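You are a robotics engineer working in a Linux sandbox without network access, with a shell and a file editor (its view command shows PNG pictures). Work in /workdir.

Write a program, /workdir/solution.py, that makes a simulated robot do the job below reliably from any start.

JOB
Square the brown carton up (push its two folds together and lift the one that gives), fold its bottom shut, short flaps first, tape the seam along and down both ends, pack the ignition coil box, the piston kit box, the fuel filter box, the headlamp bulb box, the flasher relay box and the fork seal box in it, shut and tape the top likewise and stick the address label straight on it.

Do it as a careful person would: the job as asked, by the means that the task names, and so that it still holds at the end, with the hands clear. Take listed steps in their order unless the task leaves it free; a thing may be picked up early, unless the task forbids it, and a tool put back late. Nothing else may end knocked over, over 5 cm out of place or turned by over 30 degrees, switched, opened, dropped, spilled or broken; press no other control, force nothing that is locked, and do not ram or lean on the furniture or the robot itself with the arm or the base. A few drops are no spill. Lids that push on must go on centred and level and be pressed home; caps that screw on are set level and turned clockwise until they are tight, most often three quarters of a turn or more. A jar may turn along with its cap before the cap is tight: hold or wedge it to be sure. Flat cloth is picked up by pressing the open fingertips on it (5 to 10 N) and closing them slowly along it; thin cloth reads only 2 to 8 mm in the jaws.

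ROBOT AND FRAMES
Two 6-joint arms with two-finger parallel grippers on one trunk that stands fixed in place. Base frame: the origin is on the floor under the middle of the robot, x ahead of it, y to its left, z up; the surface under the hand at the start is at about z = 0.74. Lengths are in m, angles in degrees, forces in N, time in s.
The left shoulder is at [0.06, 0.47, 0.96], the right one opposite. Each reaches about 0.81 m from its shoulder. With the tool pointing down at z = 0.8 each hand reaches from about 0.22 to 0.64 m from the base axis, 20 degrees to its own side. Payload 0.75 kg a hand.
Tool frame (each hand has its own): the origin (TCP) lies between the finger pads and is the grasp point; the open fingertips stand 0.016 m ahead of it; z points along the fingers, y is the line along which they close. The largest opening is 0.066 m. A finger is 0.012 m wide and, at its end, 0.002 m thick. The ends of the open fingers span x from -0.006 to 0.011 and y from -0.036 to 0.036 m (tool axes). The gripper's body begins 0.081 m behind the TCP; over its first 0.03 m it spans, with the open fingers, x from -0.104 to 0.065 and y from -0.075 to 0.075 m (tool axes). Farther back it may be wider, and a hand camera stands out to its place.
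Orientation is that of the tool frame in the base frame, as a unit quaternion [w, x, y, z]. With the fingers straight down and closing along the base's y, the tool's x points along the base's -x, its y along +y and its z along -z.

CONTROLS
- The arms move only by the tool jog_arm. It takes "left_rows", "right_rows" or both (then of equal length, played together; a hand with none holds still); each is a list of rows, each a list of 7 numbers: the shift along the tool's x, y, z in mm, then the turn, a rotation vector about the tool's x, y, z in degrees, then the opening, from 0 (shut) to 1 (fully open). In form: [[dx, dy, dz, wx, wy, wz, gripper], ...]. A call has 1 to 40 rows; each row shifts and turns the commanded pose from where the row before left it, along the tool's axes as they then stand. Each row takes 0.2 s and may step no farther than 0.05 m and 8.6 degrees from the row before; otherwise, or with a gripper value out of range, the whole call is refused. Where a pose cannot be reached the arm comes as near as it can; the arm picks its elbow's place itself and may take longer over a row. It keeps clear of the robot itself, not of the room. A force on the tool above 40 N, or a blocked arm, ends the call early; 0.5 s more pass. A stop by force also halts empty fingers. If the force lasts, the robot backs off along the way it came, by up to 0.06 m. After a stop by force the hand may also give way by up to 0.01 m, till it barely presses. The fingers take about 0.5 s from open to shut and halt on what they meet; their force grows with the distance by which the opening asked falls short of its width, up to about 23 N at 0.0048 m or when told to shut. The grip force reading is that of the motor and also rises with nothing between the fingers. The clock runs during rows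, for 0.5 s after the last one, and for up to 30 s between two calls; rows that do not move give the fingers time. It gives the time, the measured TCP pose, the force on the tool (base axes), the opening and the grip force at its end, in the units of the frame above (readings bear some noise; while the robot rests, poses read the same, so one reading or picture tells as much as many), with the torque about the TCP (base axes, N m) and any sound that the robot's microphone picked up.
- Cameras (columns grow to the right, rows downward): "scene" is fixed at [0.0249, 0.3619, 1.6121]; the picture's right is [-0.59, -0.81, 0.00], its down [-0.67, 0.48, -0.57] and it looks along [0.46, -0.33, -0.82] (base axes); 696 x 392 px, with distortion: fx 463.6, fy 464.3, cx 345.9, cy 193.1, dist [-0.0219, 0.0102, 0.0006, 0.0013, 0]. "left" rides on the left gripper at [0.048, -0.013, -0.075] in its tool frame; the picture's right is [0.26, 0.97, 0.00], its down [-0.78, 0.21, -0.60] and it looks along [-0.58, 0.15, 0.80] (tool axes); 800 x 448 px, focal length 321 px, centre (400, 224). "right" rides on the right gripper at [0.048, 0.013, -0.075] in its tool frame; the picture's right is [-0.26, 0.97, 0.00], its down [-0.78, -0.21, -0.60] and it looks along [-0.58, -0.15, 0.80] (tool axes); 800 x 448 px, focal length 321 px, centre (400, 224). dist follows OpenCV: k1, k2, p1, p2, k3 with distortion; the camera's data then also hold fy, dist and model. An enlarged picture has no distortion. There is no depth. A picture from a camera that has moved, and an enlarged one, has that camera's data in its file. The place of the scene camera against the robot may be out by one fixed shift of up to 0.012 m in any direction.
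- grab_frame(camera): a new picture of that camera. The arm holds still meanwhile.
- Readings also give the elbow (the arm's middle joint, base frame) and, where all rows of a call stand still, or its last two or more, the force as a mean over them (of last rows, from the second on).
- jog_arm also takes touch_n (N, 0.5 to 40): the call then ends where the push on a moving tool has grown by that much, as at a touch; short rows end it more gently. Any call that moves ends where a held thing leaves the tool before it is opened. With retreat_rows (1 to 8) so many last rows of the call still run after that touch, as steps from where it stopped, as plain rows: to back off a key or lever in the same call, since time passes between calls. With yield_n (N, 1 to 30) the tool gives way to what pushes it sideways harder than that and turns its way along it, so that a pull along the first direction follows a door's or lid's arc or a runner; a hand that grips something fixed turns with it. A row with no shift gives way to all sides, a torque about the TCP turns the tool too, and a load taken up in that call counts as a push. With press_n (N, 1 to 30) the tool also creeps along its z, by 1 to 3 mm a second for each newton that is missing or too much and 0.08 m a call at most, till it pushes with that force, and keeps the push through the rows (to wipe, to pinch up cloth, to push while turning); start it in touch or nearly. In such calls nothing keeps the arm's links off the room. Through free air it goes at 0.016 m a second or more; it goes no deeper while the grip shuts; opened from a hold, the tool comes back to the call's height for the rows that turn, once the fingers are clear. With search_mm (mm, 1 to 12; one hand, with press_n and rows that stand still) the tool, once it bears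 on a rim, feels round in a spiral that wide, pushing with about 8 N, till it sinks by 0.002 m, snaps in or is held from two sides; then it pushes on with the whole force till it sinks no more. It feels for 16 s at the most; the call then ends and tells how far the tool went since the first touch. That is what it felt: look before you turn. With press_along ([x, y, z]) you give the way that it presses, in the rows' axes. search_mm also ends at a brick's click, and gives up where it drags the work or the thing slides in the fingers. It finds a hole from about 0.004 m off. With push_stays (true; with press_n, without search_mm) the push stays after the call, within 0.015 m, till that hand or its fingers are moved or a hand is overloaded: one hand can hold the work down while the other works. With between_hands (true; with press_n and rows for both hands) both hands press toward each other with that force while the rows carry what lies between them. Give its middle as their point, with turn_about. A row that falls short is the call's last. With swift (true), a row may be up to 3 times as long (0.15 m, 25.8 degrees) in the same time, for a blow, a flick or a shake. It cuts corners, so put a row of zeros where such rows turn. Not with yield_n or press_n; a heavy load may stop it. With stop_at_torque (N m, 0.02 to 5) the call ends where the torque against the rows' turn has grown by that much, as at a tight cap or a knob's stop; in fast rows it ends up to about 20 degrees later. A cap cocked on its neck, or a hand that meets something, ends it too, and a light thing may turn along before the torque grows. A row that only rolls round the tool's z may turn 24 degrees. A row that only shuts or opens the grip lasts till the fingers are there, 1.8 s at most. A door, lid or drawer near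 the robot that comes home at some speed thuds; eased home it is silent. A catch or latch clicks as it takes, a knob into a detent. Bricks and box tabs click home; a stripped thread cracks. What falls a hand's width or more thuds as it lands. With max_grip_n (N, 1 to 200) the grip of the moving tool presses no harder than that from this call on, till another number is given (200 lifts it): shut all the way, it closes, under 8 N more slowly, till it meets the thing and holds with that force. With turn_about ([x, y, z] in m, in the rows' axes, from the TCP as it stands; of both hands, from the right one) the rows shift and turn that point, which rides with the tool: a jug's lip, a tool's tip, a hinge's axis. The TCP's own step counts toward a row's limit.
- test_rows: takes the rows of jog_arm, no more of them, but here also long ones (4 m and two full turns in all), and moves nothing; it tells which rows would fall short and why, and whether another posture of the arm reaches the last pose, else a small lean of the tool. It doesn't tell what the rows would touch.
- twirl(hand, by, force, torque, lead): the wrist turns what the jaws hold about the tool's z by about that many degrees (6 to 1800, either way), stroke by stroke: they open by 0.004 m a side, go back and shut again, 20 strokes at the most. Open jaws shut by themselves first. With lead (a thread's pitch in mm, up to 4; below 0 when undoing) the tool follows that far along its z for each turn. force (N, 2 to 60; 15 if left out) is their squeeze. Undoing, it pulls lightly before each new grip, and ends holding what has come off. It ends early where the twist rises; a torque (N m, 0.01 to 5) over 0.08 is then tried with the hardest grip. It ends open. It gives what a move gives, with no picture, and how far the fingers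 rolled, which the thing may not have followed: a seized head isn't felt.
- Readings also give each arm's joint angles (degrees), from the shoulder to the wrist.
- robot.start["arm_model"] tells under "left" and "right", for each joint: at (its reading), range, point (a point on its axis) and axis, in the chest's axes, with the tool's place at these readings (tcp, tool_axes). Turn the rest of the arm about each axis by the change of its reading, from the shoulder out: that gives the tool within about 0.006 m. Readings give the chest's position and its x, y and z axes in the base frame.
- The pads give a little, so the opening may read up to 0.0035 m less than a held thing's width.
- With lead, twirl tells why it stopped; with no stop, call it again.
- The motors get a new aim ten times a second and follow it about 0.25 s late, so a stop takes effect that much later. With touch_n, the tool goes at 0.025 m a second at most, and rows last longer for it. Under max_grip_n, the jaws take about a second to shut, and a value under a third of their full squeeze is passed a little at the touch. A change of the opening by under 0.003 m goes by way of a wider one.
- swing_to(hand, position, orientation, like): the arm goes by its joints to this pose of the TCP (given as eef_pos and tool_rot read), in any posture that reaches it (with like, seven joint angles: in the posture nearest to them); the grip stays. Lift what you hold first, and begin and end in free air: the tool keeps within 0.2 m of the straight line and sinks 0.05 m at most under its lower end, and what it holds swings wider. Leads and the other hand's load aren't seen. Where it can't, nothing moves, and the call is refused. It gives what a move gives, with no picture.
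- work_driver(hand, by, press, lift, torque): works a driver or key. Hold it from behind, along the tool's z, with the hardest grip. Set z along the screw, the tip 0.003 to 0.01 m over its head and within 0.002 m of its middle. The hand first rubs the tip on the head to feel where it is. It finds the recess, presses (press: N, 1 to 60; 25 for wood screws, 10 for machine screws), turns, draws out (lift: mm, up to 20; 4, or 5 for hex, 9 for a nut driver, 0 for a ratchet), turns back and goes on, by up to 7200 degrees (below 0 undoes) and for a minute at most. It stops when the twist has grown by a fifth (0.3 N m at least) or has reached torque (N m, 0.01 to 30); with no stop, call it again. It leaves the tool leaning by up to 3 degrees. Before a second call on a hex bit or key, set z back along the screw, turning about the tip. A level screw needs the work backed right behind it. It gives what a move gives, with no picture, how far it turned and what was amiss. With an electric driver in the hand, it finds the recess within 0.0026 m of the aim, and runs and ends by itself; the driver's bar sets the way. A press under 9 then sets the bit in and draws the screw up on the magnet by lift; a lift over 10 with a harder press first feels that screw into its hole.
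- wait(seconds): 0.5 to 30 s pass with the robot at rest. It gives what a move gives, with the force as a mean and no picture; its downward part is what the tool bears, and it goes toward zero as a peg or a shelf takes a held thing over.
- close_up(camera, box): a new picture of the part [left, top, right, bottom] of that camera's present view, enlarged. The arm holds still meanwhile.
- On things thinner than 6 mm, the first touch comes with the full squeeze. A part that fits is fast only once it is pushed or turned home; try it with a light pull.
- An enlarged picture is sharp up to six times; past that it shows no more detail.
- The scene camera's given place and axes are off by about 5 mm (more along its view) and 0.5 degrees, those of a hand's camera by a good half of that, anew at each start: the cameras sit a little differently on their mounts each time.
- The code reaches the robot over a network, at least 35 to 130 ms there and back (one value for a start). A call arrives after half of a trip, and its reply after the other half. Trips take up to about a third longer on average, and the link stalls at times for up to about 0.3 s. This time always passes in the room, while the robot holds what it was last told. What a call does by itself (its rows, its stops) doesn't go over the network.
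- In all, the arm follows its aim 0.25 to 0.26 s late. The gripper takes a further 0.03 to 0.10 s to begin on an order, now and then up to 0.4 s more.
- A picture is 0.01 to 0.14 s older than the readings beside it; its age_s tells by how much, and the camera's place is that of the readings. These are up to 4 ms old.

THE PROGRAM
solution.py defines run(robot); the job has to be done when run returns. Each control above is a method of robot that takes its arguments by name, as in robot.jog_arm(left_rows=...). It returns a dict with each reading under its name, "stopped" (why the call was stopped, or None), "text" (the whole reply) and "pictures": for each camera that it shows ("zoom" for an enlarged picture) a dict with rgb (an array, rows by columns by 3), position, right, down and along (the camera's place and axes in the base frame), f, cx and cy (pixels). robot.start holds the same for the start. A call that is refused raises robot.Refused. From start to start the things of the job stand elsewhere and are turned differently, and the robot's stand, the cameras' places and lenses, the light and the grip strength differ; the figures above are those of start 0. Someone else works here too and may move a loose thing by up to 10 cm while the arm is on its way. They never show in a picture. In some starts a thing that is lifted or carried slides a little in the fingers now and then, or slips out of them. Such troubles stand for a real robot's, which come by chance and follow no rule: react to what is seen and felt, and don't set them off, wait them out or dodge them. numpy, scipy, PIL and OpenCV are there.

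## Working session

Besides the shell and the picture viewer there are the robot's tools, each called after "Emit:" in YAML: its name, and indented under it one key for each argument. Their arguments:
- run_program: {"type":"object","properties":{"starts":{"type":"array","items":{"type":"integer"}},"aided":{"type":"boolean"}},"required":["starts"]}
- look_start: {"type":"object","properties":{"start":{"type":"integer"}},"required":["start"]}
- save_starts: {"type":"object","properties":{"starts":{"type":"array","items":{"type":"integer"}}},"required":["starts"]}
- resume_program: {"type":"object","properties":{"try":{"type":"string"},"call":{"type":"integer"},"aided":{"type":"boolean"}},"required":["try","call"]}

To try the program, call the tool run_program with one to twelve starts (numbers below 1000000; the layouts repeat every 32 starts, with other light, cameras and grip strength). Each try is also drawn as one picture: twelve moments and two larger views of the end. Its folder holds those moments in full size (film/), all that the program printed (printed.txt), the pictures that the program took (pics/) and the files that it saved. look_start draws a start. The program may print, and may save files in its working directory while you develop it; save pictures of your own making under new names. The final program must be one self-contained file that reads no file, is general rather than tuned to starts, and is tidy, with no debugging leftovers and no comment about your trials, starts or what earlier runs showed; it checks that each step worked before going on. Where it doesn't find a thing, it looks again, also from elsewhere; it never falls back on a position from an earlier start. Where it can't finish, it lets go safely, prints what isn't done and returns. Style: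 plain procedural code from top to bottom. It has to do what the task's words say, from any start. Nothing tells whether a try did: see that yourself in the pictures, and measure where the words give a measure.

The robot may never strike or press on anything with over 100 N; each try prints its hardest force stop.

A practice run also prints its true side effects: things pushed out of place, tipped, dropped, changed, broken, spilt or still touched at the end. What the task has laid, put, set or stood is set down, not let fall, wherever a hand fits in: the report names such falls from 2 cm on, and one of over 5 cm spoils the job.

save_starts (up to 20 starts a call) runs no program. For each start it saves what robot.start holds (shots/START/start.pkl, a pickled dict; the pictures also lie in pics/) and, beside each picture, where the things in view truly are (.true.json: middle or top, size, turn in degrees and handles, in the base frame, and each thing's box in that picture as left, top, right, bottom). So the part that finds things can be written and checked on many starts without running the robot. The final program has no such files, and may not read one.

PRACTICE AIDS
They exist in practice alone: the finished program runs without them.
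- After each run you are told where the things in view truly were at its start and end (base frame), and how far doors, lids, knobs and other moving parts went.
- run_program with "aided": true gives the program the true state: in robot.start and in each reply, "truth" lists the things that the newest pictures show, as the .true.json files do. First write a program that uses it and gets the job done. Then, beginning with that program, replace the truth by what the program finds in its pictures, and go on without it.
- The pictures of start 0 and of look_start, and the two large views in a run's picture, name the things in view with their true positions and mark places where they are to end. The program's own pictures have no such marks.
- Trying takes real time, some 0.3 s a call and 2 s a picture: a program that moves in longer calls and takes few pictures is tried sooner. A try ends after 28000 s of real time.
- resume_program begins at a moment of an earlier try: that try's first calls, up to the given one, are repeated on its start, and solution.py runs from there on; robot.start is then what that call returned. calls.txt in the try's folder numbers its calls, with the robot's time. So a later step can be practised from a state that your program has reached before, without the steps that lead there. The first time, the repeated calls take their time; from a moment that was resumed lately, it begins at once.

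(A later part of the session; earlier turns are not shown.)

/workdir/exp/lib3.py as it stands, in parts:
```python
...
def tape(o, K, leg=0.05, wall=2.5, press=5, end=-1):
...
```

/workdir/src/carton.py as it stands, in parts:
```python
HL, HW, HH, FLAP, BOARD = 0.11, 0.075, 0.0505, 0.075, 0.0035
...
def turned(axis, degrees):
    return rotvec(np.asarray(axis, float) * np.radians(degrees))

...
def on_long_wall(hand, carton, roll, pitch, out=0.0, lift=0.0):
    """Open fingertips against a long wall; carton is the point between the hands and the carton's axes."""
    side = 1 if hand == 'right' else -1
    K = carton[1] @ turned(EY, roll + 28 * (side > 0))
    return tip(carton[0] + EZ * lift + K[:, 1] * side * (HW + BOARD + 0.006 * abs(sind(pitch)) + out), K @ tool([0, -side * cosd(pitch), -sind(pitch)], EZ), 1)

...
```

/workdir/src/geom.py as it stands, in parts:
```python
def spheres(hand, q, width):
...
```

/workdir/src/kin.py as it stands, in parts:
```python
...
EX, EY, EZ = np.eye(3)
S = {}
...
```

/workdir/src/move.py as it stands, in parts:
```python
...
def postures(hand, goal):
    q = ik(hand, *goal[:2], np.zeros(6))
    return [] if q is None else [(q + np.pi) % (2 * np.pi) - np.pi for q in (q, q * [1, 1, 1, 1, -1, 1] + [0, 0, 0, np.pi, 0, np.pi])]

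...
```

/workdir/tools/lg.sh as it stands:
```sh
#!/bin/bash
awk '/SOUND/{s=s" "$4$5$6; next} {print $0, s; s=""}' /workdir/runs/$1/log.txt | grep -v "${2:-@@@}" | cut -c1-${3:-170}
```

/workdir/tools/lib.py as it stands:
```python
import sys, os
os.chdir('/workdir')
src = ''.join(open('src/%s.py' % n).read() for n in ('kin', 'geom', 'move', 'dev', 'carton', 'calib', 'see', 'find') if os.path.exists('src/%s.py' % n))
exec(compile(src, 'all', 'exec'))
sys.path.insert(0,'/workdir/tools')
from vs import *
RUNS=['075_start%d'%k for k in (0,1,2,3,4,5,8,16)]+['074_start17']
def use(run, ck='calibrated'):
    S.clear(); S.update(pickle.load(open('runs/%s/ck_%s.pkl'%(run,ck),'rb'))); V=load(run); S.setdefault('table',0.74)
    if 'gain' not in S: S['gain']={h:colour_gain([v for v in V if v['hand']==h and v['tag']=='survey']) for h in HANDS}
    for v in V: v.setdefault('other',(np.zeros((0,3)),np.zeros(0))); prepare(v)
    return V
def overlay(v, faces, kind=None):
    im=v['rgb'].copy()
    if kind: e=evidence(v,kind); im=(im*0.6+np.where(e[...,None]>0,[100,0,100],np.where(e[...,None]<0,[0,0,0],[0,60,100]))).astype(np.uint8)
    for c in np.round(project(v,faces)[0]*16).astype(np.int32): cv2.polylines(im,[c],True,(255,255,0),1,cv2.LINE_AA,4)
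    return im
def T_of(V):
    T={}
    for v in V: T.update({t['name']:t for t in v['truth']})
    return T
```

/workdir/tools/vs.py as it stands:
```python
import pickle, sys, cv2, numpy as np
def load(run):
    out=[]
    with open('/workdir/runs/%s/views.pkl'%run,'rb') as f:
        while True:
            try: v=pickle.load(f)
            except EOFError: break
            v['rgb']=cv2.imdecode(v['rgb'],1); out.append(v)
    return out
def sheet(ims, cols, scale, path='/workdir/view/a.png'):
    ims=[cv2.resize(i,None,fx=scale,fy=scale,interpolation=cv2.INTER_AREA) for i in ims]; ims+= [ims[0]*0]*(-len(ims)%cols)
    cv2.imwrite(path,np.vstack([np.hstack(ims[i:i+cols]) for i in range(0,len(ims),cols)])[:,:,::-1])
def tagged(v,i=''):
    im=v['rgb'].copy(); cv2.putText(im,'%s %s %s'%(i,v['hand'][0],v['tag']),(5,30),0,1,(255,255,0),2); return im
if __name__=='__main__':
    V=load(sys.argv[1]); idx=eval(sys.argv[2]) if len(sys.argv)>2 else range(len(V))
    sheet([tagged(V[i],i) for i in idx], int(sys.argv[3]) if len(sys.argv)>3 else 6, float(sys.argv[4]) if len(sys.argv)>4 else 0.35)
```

View /workdir/view/a.png

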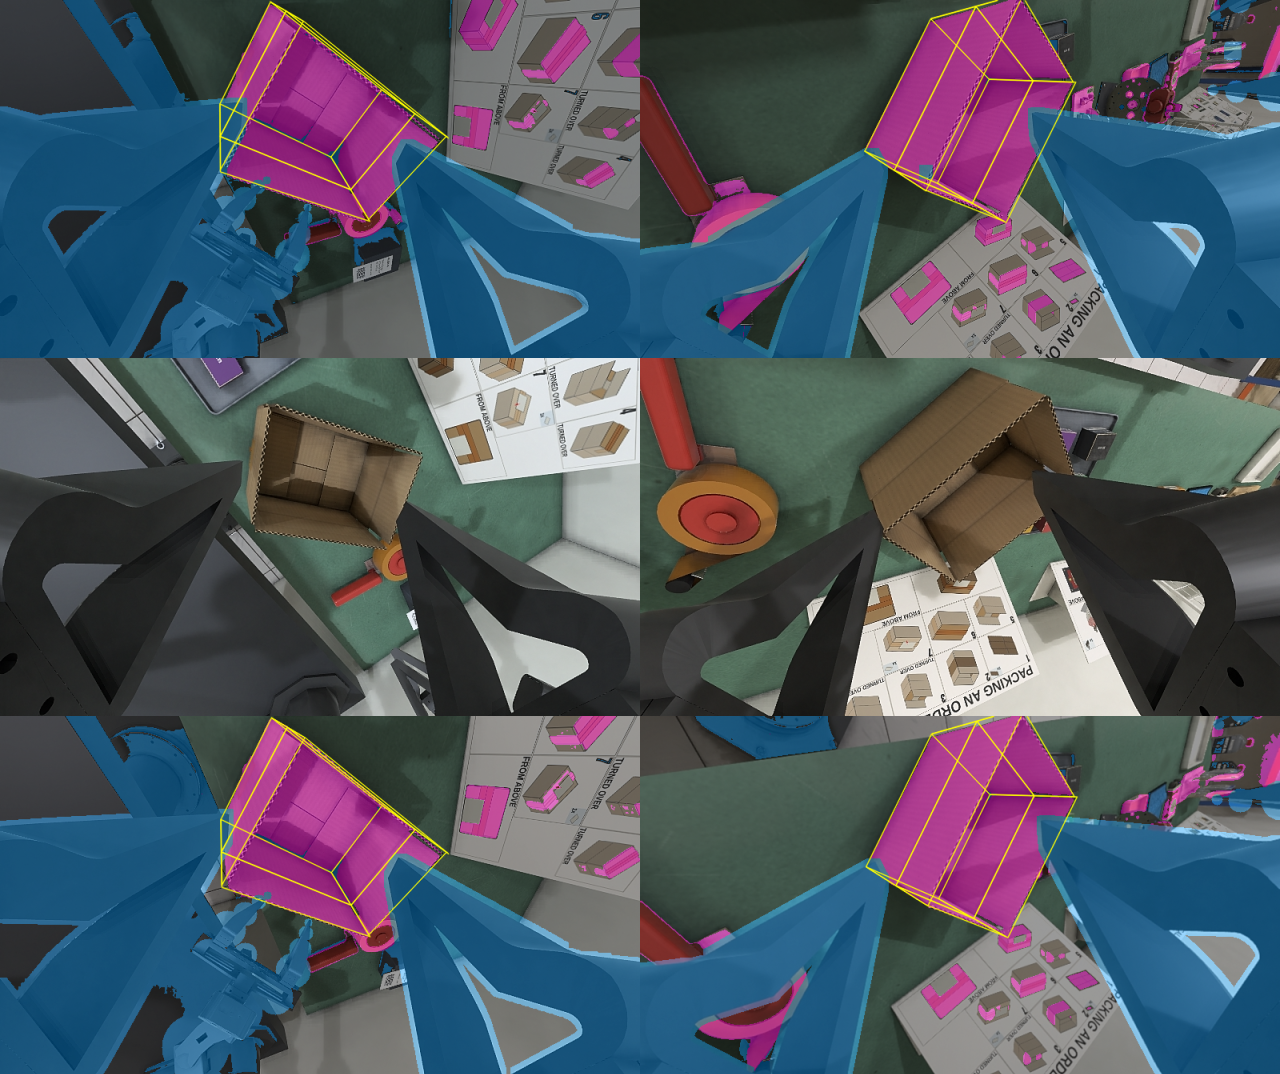

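```bash
cd /workdir && for s in 3 0 1 5 12; do echo == $s; tools/lg.sh 078_start$s 'fold \|^[0-9]* left [0-9]\|^[0-9]* right [0-9]\|holding\|folded\|released\|calibr\|stock' 400 | awk '/CHECKPOINT shut0/{p=1; print prev} /gun back/{p=0} {prev=$0} p' | sed 's/(\[0\.[0-9]*, [-0-9.]*\], [0-9.]*)//; s/  */ /g; s/felt \[[^]]*\]//' | grep -v 'at handle\|light grip\|drooped\|SLOW\|CHECK\|by as much' | cut -c1-120 | awk -v s=$s 's==3 || (NR<=3) || / 0\] -22|-55 12|-38\] 53|-38\] 46|104 12|-14\] 53|-28\] -25/'; done
```

```text
== 3
428 carton 0.99 [ 0.396 -0.061 147.93 0.72 90. 90.78 90. 93. ] off (-2,1,-1.1) shear 2 rb90 bb90 fb90 lb90 
432 locate tape gun 1.79 0.98 (-1,0,-0.1) 
449 hh[-24 1 -19] incl 49 pry -0 
457 hh[-23 -1 -20] incl 49 pry -1 
461 [-144 40] -10 [] true [-141 -6 41] rigid [-143 0 41]  hh[-23 -2 -21] incl 48 pry -1 
463 [-146 -30] -25 [0] true [-141 -5 -31] rigid [-143 -1 -30]  hh[-22 -2 -20] incl 49 pry -1 
464 [-130 -29] -25 [0] true [-126 -4 -32] rigid [-128 0 -31]  hh[-23 -2 -20] incl 49 pry -1 
466 [-126 -28] -25 [0] true [-127 -6 -36] rigid [-119 -2 -27]  hh[-22 2 -20] incl 49 pry 3 
467 [-126 -38] -22 [0] true [-126 -6 -43] rigid [-117 -2 -33]  hh[-22 3 -19] incl 49 pry 6 
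469 [-126 0] -22 [0] true [-127 -4 -6] rigid [-116 -1 3]  hh[-23 3 -19] incl 49 pry 6 
470 [-126 0] -22 [0] true [-126 0 -4] rigid [-125 3 0]  hh[-22 0 -19] incl 49 pry 3 
472 [-146 -30] -25 [-12] true [-139 -16 -30] rigid [-142 -13 -27]  hh[-21 0 -19] incl 49 pry 2 
472 READS right [23.4, 5.6, -3.4] stretch 0.576 
473 [-130 -29] -25 [-12] true [-127 -15 -56] rigid [-131 -11 -53]  hh[-21 0 -18] incl 49 pry 2 
473 READS right [27.8, 3.0, -4.2] stretch 0.575 
474 [-126 -28] -25 [-12] true [-126 -12 -63] rigid [-118 -12 -52]  hh[-21 3 -18] incl 50 pry 6 
476 stopped stopped in row 4 (right hand): the arm was blocked; the commanded pose is now the measured one 
479 [-126 -38] -22 [-12] true [-126 -16 -48] rigid [-126 -13 -40]  hh[-20 3 -17] incl 49 pry 6 
481 [-126 0] -22 [-12] true [-127 -16 -10] rigid [-125 -13 -1]  hh[-20 3 -16] incl 49 pry 6 
482 [-126 0] -22 [-12] true [-127 -16 -9] rigid [-129 -13 -3]  hh[-19 2 -17] incl 49 pry 5 
483 [-146 -30] -25 [12] true [-133 9 -29] rigid [-146 12 -29]  hh[-19 -1 -16] incl 49 pry 2 
485 [-130 -29] -25 [12] true [-126 12 -34] rigid [-138 14 -33]  hh[-19 0 -16] incl 49 pry 2 rip
486 [-126 -28] -25 [12] true [-125 7 -40] rigid [-125 9 -30]  hh[-18 2 -15] incl 49 pry 6 
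487 [-126 -38] -22 [12] true [-125 11 -48] rigid [-125 11 -37]  hh[-19 3 -15] incl 50 pry 6 rip
489 [-126 0] -22 [12] true [-125 9 -7] rigid [-125 11 3]  hh[-19 2 -15] incl 50 pry 6 rip
490 [-126 0] -22 [12] true [-125 11 -7] rigid [-129 13 0]  hh[-18 2 -15] incl 49 pry 5 
495 [-102 20] 0 [0] true [-85 -4 11] rigid [-100 -3 17]  hh[-19 -1 -15] incl 50 pry 1 
495 hh[-19 -1 -15] incl 50 pry 1 
496 [-102 16] 0 [] true [-84 -5 11] rigid [-101 -3 16]  hh[-18 0 -15] incl 49 pry 0 
498 [-102 12] 0 [] true [-83 -5 11] rigid [-102 -2 16]  hh[-18 -1 -15] incl 49 pry -0 rip
498 hh[-18 -1 -15] incl 49 pry -0 
500 [-55 12] 0 [0] true [-31 -4 10] rigid [-51 -1 15]  hh[-18 -1 -15] incl 49 pry -1 rip,rip
500 hh[-18 -1 -15] incl 50 pry -0 
503 [-5 12] 3 [0] true [18 -3 11] rigid [-2 0 15]  hh[-19 -1 -15] incl 49 pry -1 rip
503 hh[-19 -1 -15] incl 49 pry -1 
511 [50 12] 12 [0] true [75 -2 11] rigid [55 -1 18]  hh[-20 -1 -15] incl 50 pry -1 rip,rip
515 [104 12] 25 [0] true [111 -2 10] rigid [98 -5 21]  hh[-20 -1 -15] incl 51 pry 0 rip
517 [104 19] 25 [] true [117 -1 10] rigid [103 -2 21]  hh[-20 -1 -15] incl 50 pry -0 
519 [130 17] 50 [] true [139 -1 4] rigid [128 -3 21]  hh[-20 -1 -16] incl 51 pry -1 
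522 [130 -6] 60 [0] true [137 -4 -21] rigid [130 -3 -2]  hh[-19 -1 -16] incl 50 pry -0 
523 [126 -7] 60 [0] true [130 0 -32] rigid [115 -2 -3]  hh[-19 -3 -14] incl 51 pry -4 rip
525 [126 -14] 53 [0] true [130 2 -33] rigid [116 -2 -10]  hh[-19 -5 -14] incl 51 pry -8 
527 [126 -38] 53 [0] true [131 -1 -54] rigid [116 -3 -30]  hh[-19 -4 -14] incl 51 pry -8 rip
528 [126 -38] 46 [0] true [132 0 -56] rigid [115 -3 -35]  hh[-19 -5 -14] incl 51 pry -8 snap
530 [140 -38] 46 [0] true [157 0 -52] rigid [141 -3 -32]  hh[-20 -4 -14] incl 51 pry -7 
== 0
402 carton 0.98 [ 0.398 -0.064 147.78 -0.33 90.42 92.22 89.64 91.14 ] off (1,5,-1.2) shear 2 rb90 fb90 bb90 lb90 
407 locate tape gun 1.71 0.98 (1,3,0.8) 
424 hh[-27 3 -24] incl 48 pry -1 
441 [-126 -28] -25 [0] true [-124 -5 -34] rigid [-113 -6 -25]  hh[-19 1 -26] incl 48 pry 4 
445 [-126 0] -22 [0] true [-120 -2 4] rigid [-111 -4 11]  hh[-20 4 -25] incl 49 pry 7 rip
446 [-126 0] -22 [0] true [-117 3 7] rigid [-122 -4 5]  hh[-19 -2 -25] incl 50 pry 2 
457 [-55 12] 0 [0] true [-39 9 11] rigid [-53 3 8]  hh[-20 -1 -25] incl 50 pry -0 rip,rip
473 [104 12] 25 [0] true [135 14 -5] rigid [118 6 -1]  hh[-21 1 -25] incl 50 pry -0 rip,rip
484 [126 -14] 53 [0] true [136 16 -25] rigid [118 -4 -8]  hh[-21 -5 -25] incl 53 pry -10 rip
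485 [126 -38] 53 [0] true [138 17 -49] rigid [116 -3 -29]  hh[-20 -4 -25] incl 54 pry -11 rip
487 [126 -38] 46 [0] true [139 18 -50] rigid [115 -3 -33]  hh[-20 -5 -25] incl 54 pry -11 snap
488 [140 -38] 46 [0] true [160 20 -49] rigid [138 -1 -34]  hh[-21 -5 -25] incl 54 pry -10 
== 1
427 carton 0.98 [ 0.395 -0.06 147.18 -0.33 90.36 91.08 90.36 90.72 ] off (1,-0,-0.8) shear 2 rb90 bb90 fb90 lb90 
431 locate tape gun 1.75 0.98 (-2,-2,-0.2) 
448 hh[-23 -4 -23] incl 49 pry -0 
465 [-126 -28] -25 [0] true [-124 -8 -32] rigid [-118 -3 -28]  hh[-26 3 -19] incl 49 pry 2 
469 [-126 0] -22 [0] true [-125 -9 -4] rigid [-117 -2 2]  hh[-26 5 -19] incl 49 pry 6 
470 [-126 0] -22 [0] true [-120 -8 5] rigid [-123 -2 4]  hh[-26 3 -18] incl 49 pry 2 
474 [-126 -28] -25 [-12] true [-124 -19 -32] rigid [-122 -14 -28]  hh[-25 4 -17] incl 50 pry 4 
478 [-126 0] -22 [-12] true [-124 -21 -3] rigid [-120 -13 2]  hh[-25 5 -18] incl 49 pry 6 
478 [-126 0] -22 [-12] true [-124 -17 -1] rigid [-126 -13 0]  hh[-25 3 -17] incl 50 pry 4 
483 [-126 -28] -25 [12] true [-123 6 -34] rigid [-121 11 -28]  hh[-24 5 -16] incl 49 pry 5 rip
486 [-126 0] -22 [12] true [-123 6 -5] rigid [-124 11 -2]  hh[-24 6 -17] incl 49 pry 6 rip
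487 [-126 0] -22 [12] true [-123 6 -4] rigid [-125 11 -1]  hh[-24 6 -16] incl 49 pry 6 
497 [-55 12] 0 [0] true [-31 -6 11] rigid [-52 -1 12]  hh[-22 1 -17] incl 49 pry -0 
505 [-55 12] 0 [-12] true [-27 -15 12] rigid [-51 -11 11]  hh[-23 1 -18] incl 49 pry -1 
512 [-55 12] 0 [12] true [-25 10 12] rigid [-51 13 10]  hh[-23 0 -17] incl 49 pry -2 rip,rip
527 [104 12] 25 [0] true [140 9 -9] rigid [121 8 -2]  hh[-23 -1 -18] incl 50 pry -1 rip
538 [126 -14] 53 [0] true [133 2 -29] rigid [116 -2 -10]  hh[-23 -5 -17] incl 51 pry -8 
539 [126 -38] 53 [0] true [131 6 -51] rigid [115 -2 -32]  hh[-23 -5 -16] incl 52 pry -8 rip
541 [126 -38] 46 [0] true [132 6 -53] rigid [114 -1 -37]  hh[-23 -5 -16] incl 52 pry -8 snap
542 [140 -38] 46 [0] true [158 7 -53] rigid [140 0 -37]  hh[-23 -6 -16] incl 52 pry -8 
== 5
419 carton 0.98 [ 0.395 -0.06 147.57 0.07 90.42 90.36 90. 90. ] off (-1,2,-1.4) shear 2 rb90 fb90 bb90 lb90 
423 locate tape gun 1.73 0.98 (-1,-0,0.8) 
439 hh[-24 -1 -18] incl 50 pry -0 
455 [-126 -28] -25 [0] true [-125 -4 -35] rigid [-117 -2 -26]  hh[-23 -1 -17] incl 50 pry 3 
458 [-126 0] -22 [0] true [-128 -3 -8] rigid [-118 -2 2]  hh[-23 1 -17] incl 50 pry 6 
459 [-126 0] -22 [0] true [-126 -1 -8] rigid [-122 0 -1]  hh[-23 0 -17] incl 50 pry 4 
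463 [-126 -28] -25 [-12] true [-125 -13 -36] rigid [-122 -15 -27]  hh[-22 0 -15] incl 51 pry 4 
467 [-126 0] -22 [-12] true [-125 -14 -8] rigid [-122 -14 0]  hh[-22 1 -15] incl 51 pry 5 
468 [-126 0] -22 [-12] true [-127 -14 -9] rigid [-124 -13 -2]  hh[-22 1 -15] incl 50 pry 5 
472 [-126 -28] -25 [12] true [-125 9 -36] rigid [-122 8 -26]  hh[-21 0 -15] incl 51 pry 5 rip
475 [-126 0] -22 [12] true [-125 13 -7] rigid [-125 12 1]  hh[-22 1 -14] incl 51 pry 6 rip
476 [-126 0] -22 [12] true [-125 14 -4] rigid [-126 13 4]  hh[-21 1 -14] incl 51 pry 5 
486 [-55 12] 0 [0] true [-29 1 10] rigid [-48 0 12]  hh[-21 -2 -14] incl 51 pry -1 rip
501 [104 12] 25 [0] true [142 9 -11] rigid [122 7 -2]  hh[-22 -1 -14] incl 51 pry -1 rip
512 [126 -14] 53 [0] true [128 3 -28] rigid [116 -2 -7]  hh[-21 -3 -14] incl 52 pry -7 rip
513 [126 -38] 53 [0] true [129 3 -51] rigid [115 -2 -30]  hh[-22 -3 -14] incl 52 pry -7 rip
515 [126 -38] 46 [0] true [129 4 -52] rigid [114 -1 -34]  hh[-22 -3 -14] incl 52 pry -7 snap
516 [140 -38] 46 [0] true [157 4 -53] rigid [141 -1 -34]  hh[-21 -4 -14] incl 52 pry -8 
== 12
435 carton 0.98 [ 0.388 -0.056 148.53 -0. 90. 89.28 90. 90. ] off (1,-2,-1.5) shear 2 rb90 fb90 bb90 lb90 
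440 locate tape gun 1.76 0.98 (-4,-4,-0.2) 
456 hh[-24 -6 -22] incl 48 pry -0 
473 [-126 -28] -25 [0] true [-122 -15 -33] rigid [-115 -4 -26]  hh[-28 9 -14] incl 49 pry 5 
477 [-126 0] -22 [0] true [-117 -15 6] rigid [-117 -2 7]  hh[-28 10 -15] incl 48 pry 6 
478 [-126 0] -22 [0] true [-115 -14 8] rigid [-122 -2 7]  hh[-27 8 -14] incl 49 pry 3 
482 [-126 -28] -25 [-12] true [-121 -26 -32] rigid [-121 -15 -26]  hh[-26 10 -13] incl 49 pry 6 
486 [-126 0] -22 [-12] true [-122 -22 -1] rigid [-122 -13 3]  hh[-27 10 -13] incl 49 pry 7 
486 [-126 0] -22 [-12] true [-122 -20 -2] rigid [-124 -12 2]  hh[-26 10 -12] incl 50 pry 7 
491 [-126 -28] -25 [12] true [-122 1 -34] rigid [-125 10 -28]  hh[-25 9 -11] incl 50 pry 7 rip
494 [-126 0] -22 [12] true [-121 4 -7] rigid [-122 11 0]  hh[-25 10 -11] incl 50 pry 8 rip
495 [-126 0] -22 [12] true [-121 6 -3] rigid [-124 11 2]  hh[-25 10 -11] incl 50 pry 7 
505 [-55 12] 0 [0] true [-24 -1 13] rigid [-51 1 14]  hh[-22 5 -14] incl 50 pry -0 rip,rip
520 [104 12] 25 [0] true [145 7 -6] rigid [124 2 4]  hh[-22 5 -15] incl 52 pry 0 rip
530 [126 -14] 53 [0] true [133 6 -31] rigid [116 -2 -10]  hh[-23 -2 -16] incl 53 pry -8 rip
532 [126 -38] 53 [0] true [133 5 -52] rigid [116 -2 -31]  hh[-23 -2 -16] incl 52 pry -8 rip
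533 [126 -38] 46 [0] true [133 5 -54] rigid [114 -2 -35]  hh[-23 -2 -16] incl 52 pry -8 snap
535 [140 -38] 46 [0] true [160 8 -55] rigid [141 -1 -36]  hh[-22 -2 -16] incl 53 pry -8 
```

```bash
cd /workdir && cat > /tmp/c.py <<'E'
exec(open('tools/lib.py').read())
exec(open('src/tape.py').read())
def recs(run):
    out=[]; f=open('runs/%s/rec.pkl'%run,'rb')
    while True:
        try: d=pickle.load(f)
        except EOFError: return out
        d['rgb']=cv2.imdecode(d['pic']['rgb'],1); out.append(d)
if __name__=='__main__':
    R=recs('078_start0'); print([(d['tag'],d['cam']) for d in R])
    sheet([R[i]['rgb'] for i in (1,2,4,6,8,10,12,13)],2,0.8)
E
python3 /tmp/c.py
```

```text
[('gun', 'left'), ('gun', 'right'), ('gun', 'left'), ('gun', 'right'), ('gun', 'left'), ('gun', 'right'), ('gun', 'left'), ('gun', 'right'), ('gun', 'left'), ('gun', 'right'), ('gun', 'left'), ('gun', 'right'), ('aside', 'left'), ('wall', 'left')]
```

View /workdir/view/a.png

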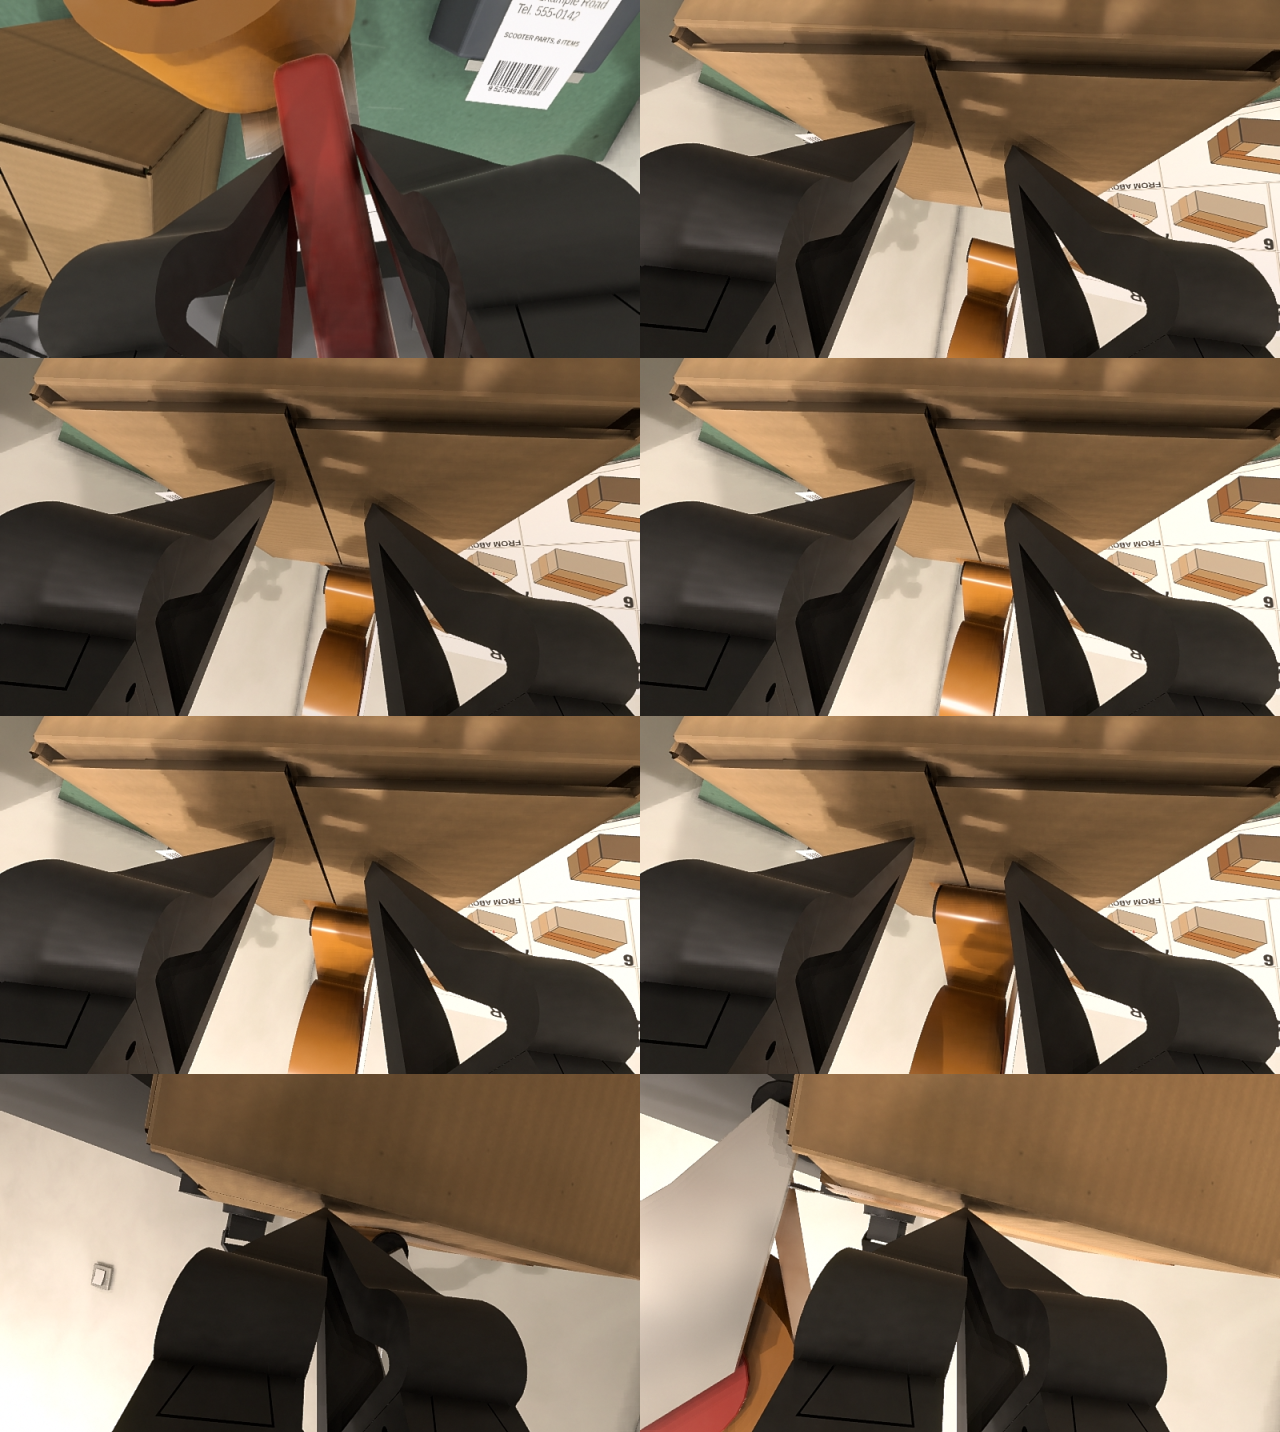

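```bash
cd /workdir && cat > /tmp/a.py <<'E'
exec(open('tools/lib.py').read())
S.clear(); S.update(pickle.load(open('runs/078_start3/ck_taped0.pkl','rb')))
for place in ([0.38,0.025,134],[0.38,-0.002,134],[0.39,0.015,138],[0.385,0.025,138],[0.39,-0.05,147],[0.382,-0.04,147]):
  end=(np.append(place[:2], S['table'] + BOARD + 0.069), turned(EZ, place[2]))
  for away in ((0,0),(0.008,0.005),(0.02,0.06)):
    g=on_long_wall('right',end,180,-32,*away); q=postures('right',g)[0]; c,r=spheres('right',q,0.066)
    d=np.hypot(np.maximum(c[:,0]-0.21,0),np.maximum(c[:,2]-0.83,0))-r; i=d.argmin(); j=(c[:,0]-r).argmin()
    print(place,away,np.degrees(q).round(),'gap',i,c[i].round(3),round(d[i]*1e3),'minx',j,c[j].round(3), g[0].round(3))
E
python3 /tmp/a.py; grep -h stopped runs/0{6,7}*/log.txt | grep -v "as much" | cut -c1-170 | sed 's/^[0-9]* //' | sort | uniq -c | sort -rn | head -30
```

```text
[0.38, 0.025, 134] (0, 0) [ 75.  34.  27.  66. -45. -63.] gap 12 [ 0.2   -0.044  0.844] -7 minx 23 [ 0.115 -0.262  1.177] [ 0.309 -0.037  0.823]
[0.38, 0.025, 134] (0.008, 0.005) [ 76.  32.  29.  67. -46. -63.] gap 7 [ 0.227 -0.032  0.829] -4 minx 23 [ 0.111 -0.267  1.183] [ 0.303 -0.042  0.828]
[0.38, 0.025, 134] (0.02, 0.06) [ 77.  22.  31.  75. -44. -73.] gap 15 [ 0.219 -0.109  0.875] 30 minx 23 [ 0.098 -0.308  1.216] [ 0.295 -0.051  0.883]
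[0.38, -0.002, 134] (0, 0) [ 74.  31.  33.  62. -47. -58.] gap 12 [ 0.2   -0.071  0.844] -7 minx 23 [ 0.117 -0.272  1.186] [ 0.309 -0.064  0.823]
[0.38, -0.002, 134] (0.008, 0.005) [ 75.  30.  35.  62. -47. -58.] gap 7 [ 0.227 -0.059  0.829] -4 minx 23 [ 0.113 -0.277  1.191] [ 0.303 -0.069  0.828]
[0.38, -0.002, 134] (0.02, 0.06) [ 76.  19.  37.  71. -44. -69.] gap 15 [ 0.219 -0.136  0.875] 30 minx 23 [ 0.097 -0.322  1.225] [ 0.295 -0.078  0.883]
[0.39, 0.015, 138] (0, 0) [ 71.  32.  31.  55. -43. -57.] gap 12 [ 0.216 -0.066  0.844] -6 minx 23 [ 0.128 -0.273  1.184] [ 0.323 -0.051  0.823]
[0.39, 0.015, 138] (0.008, 0.005) [ 71.  30.  33.  55. -44. -57.] gap 12 [ 0.21  -0.072  0.849] -2 minx 23 [ 0.125 -0.278  1.189] [ 0.318 -0.057  0.828]
[0.39, 0.015, 138] (0.02, 0.06) [ 72.  19.  36.  64. -40. -67.] gap 15 [ 0.238 -0.13   0.875] 37 minx 23 [ 0.108 -0.321  1.223] [ 0.31  -0.066  0.883]
[0.385, 0.025, 138] (0, 0) [ 72.  33.  29.  57. -43. -59.] gap 12 [ 0.211 -0.056  0.844] -7 minx 23 [ 0.125 -0.269  1.181] [ 0.318 -0.041  0.823]
[0.385, 0.025, 138] (0.008, 0.005) [ 73.  31.  31.  57. -44. -59.] gap 12 [ 0.205 -0.062  0.849] -2 minx 23 [ 0.121 -0.274  1.187] [ 0.313 -0.047  0.828]
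[0.385, 0.025, 138] (0.02, 0.06) [ 74.  20.  34.  66. -40. -69.] gap 15 [ 0.233 -0.12   0.875] 35 minx 23 [ 0.105 -0.316  1.22 ] [ 0.305 -0.056  0.883]
[0.39, -0.05, 147] (0, 0) [ 58.  26.  48.  22. -47. -39.] gap 12 [ 0.23  -0.157  0.844] 4 minx 23 [ 0.156 -0.313  1.204] [ 0.335 -0.126  0.823]
[0.39, -0.05, 147] (0.008, 0.005) [ 58.  24.  50.  22. -47. -39.] gap 12 [ 0.226 -0.164  0.849] 4 minx 23 [ 0.153 -0.319  1.209] [ 0.33  -0.133  0.828]
[0.39, -0.05, 147] (0.02, 0.06) [ 59.  11.  53.  27. -37. -45.] gap 7 [ 0.247 -0.15   0.884] 45 minx 23 [ 0.119 -0.373  1.244] [ 0.324 -0.143  0.883]
[0.382, -0.04, 147] (0, 0) [ 61.  26.  47.  25. -46. -40.] gap 12 [ 0.222 -0.147  0.844] -2 minx 23 [ 0.15  -0.308  1.203] [ 0.327 -0.116  0.823]
[0.382, -0.04, 147] (0.008, 0.005) [ 61.  24.  49.  25. -47. -40.] gap 12 [ 0.218 -0.154  0.849] 0 minx 23 [ 0.146 -0.314  1.208] [ 0.322 -0.123  0.828]
[0.382, -0.04, 147] (0.02, 0.06) [ 61.  11.  52.  31. -37. -47.] gap 7 [ 0.239 -0.14   0.884] 40 minx 23 [ 0.116 -0.368  1.243] [ 0.316 -0.133  0.883]
      2 stopped stopped in row 4 (right hand): the force on the tool passed its limit at 40 N (the readings are from after the stop); the commanded pose is now the me
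      1 stopped stopped in row 5 (right hand): the arm was blocked; the commanded pose is now the measured one
      1 stopped stopped in row 5 (left hand): the force on the tool passed its limit at 46 N (the readings are from after the stop); the commanded pose is now the mea
      1 stopped stopped in row 4 (right hand): the arm was blocked; the commanded pose is now the measured one
      1 stopped stopped in row 3 (right hand): the force on the tool passed its limit at 40 N (the readings are from after the stop); the commanded pose is now the me
      1 stopped stopped in row 3 (left hand): the force on the tool passed its limit at 47 N (the readings are from after the stop); the commanded pose is now the mea
      1 stopped right hand out of reach, approached as far as the arm can: row 9 (row 9: the arm can't take that pose from this posture; short by 0.011 m and 4.0 degr
      1 stopped right hand out of reach, approached as far as the arm can: row 9 (row 9: the arm can't take that pose from this posture; short by 0.006 m and 2.0 degr
      1 stopped right hand out of reach, approached as far as the arm can: row 8 (row 8: the arm would meet the robot's body; short by 0.016 m and 1.0 degrees)
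      1 stopped right hand out of reach, approached as far as the arm can: row 8 (row 8: the arm would meet the robot's body; short by 0.015 m and 1.0 degrees)
      1 stopped right hand out of reach, approached as far as the arm can: row 6 (row 6: the arm would meet the robot's body; short by 0.005 m and 0.0 degrees)
      1 stopped right hand out of reach, approached as far as the arm can: row 3 (row 3: the arm would meet the robot's body; short by 0.005 m and 0.0 degrees)
      1 stopped left hand out of reach, approached as far as the arm can: row 5 (row 5: the arm can't take that pose from this posture; short by 0.003 m and 2.0 degre
      1 stopped left hand out of reach, approached as far as the arm can: row 14 (row 14: the arm would meet the robot's body; short by 0.024 m and 4.0 degrees)
      1 stopped left hand out of reach, approached as far as the arm can: row 13 (row 13: the arm can't take that pose from this posture; short by 0.006 m and 2.0 deg
      1 stopped left hand out of reach, approached as far as the arm can: row 1 (row 1: the arm would meet the robot's body; short by 0.015 m and 2.0 degrees)
```

```bash
cd /workdir && ls && wc -l src/*.py && cat exp/e52.py && cat tools/mk.sh && cat src/wrap.py
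```

```text
exp
old
pics
runs
shots
solution.py
src
start0
tools
view
   25 src/base0.py
  129 src/calib.py
   76 src/carton.py
  130 src/dev.py
  100 src/find.py
   11 src/geom.py
   87 src/kin.py
   56 src/label.py
  271 src/move.py
  162 src/open.py
   90 src/pack.py
  145 src/see.py
   41 src/see0.py
   90 src/shut.py
  166 src/tape.py
    6 src/wrap.py
 1585 total
def run(robot):
    start_up(robot)
    stand_up(*square_up()); checkpoint('stood')
    shut_and_tape()
    turn_over(); checkpoint('turned')
    pack_all()
    shut_and_tape()
    stick_label(); snap()
#!/bin/bash
cd /workdir; cat src/kin.py src/geom.py src/move.py src/dev.py src/carton.py src/calib.py src/see.py src/find.py $(ls src/open.py src/shut.py src/tape.py src/pack.py src/label.py 2>/dev/null) "$@" src/wrap.py > solution.py; python3 -c "import ast;ast.parse(open('solution.py').read())"

def run(robot, run=run):
    try: run(robot)
    except Exception as e:
        if MOCK(): raise
        import traceback; note('CRASH', repr(e)[:300], [(f.name, f.lineno) for f in traceback.extract_tb(e.__traceback__)][1:]); print('crashed', repr(e)[:100])
```

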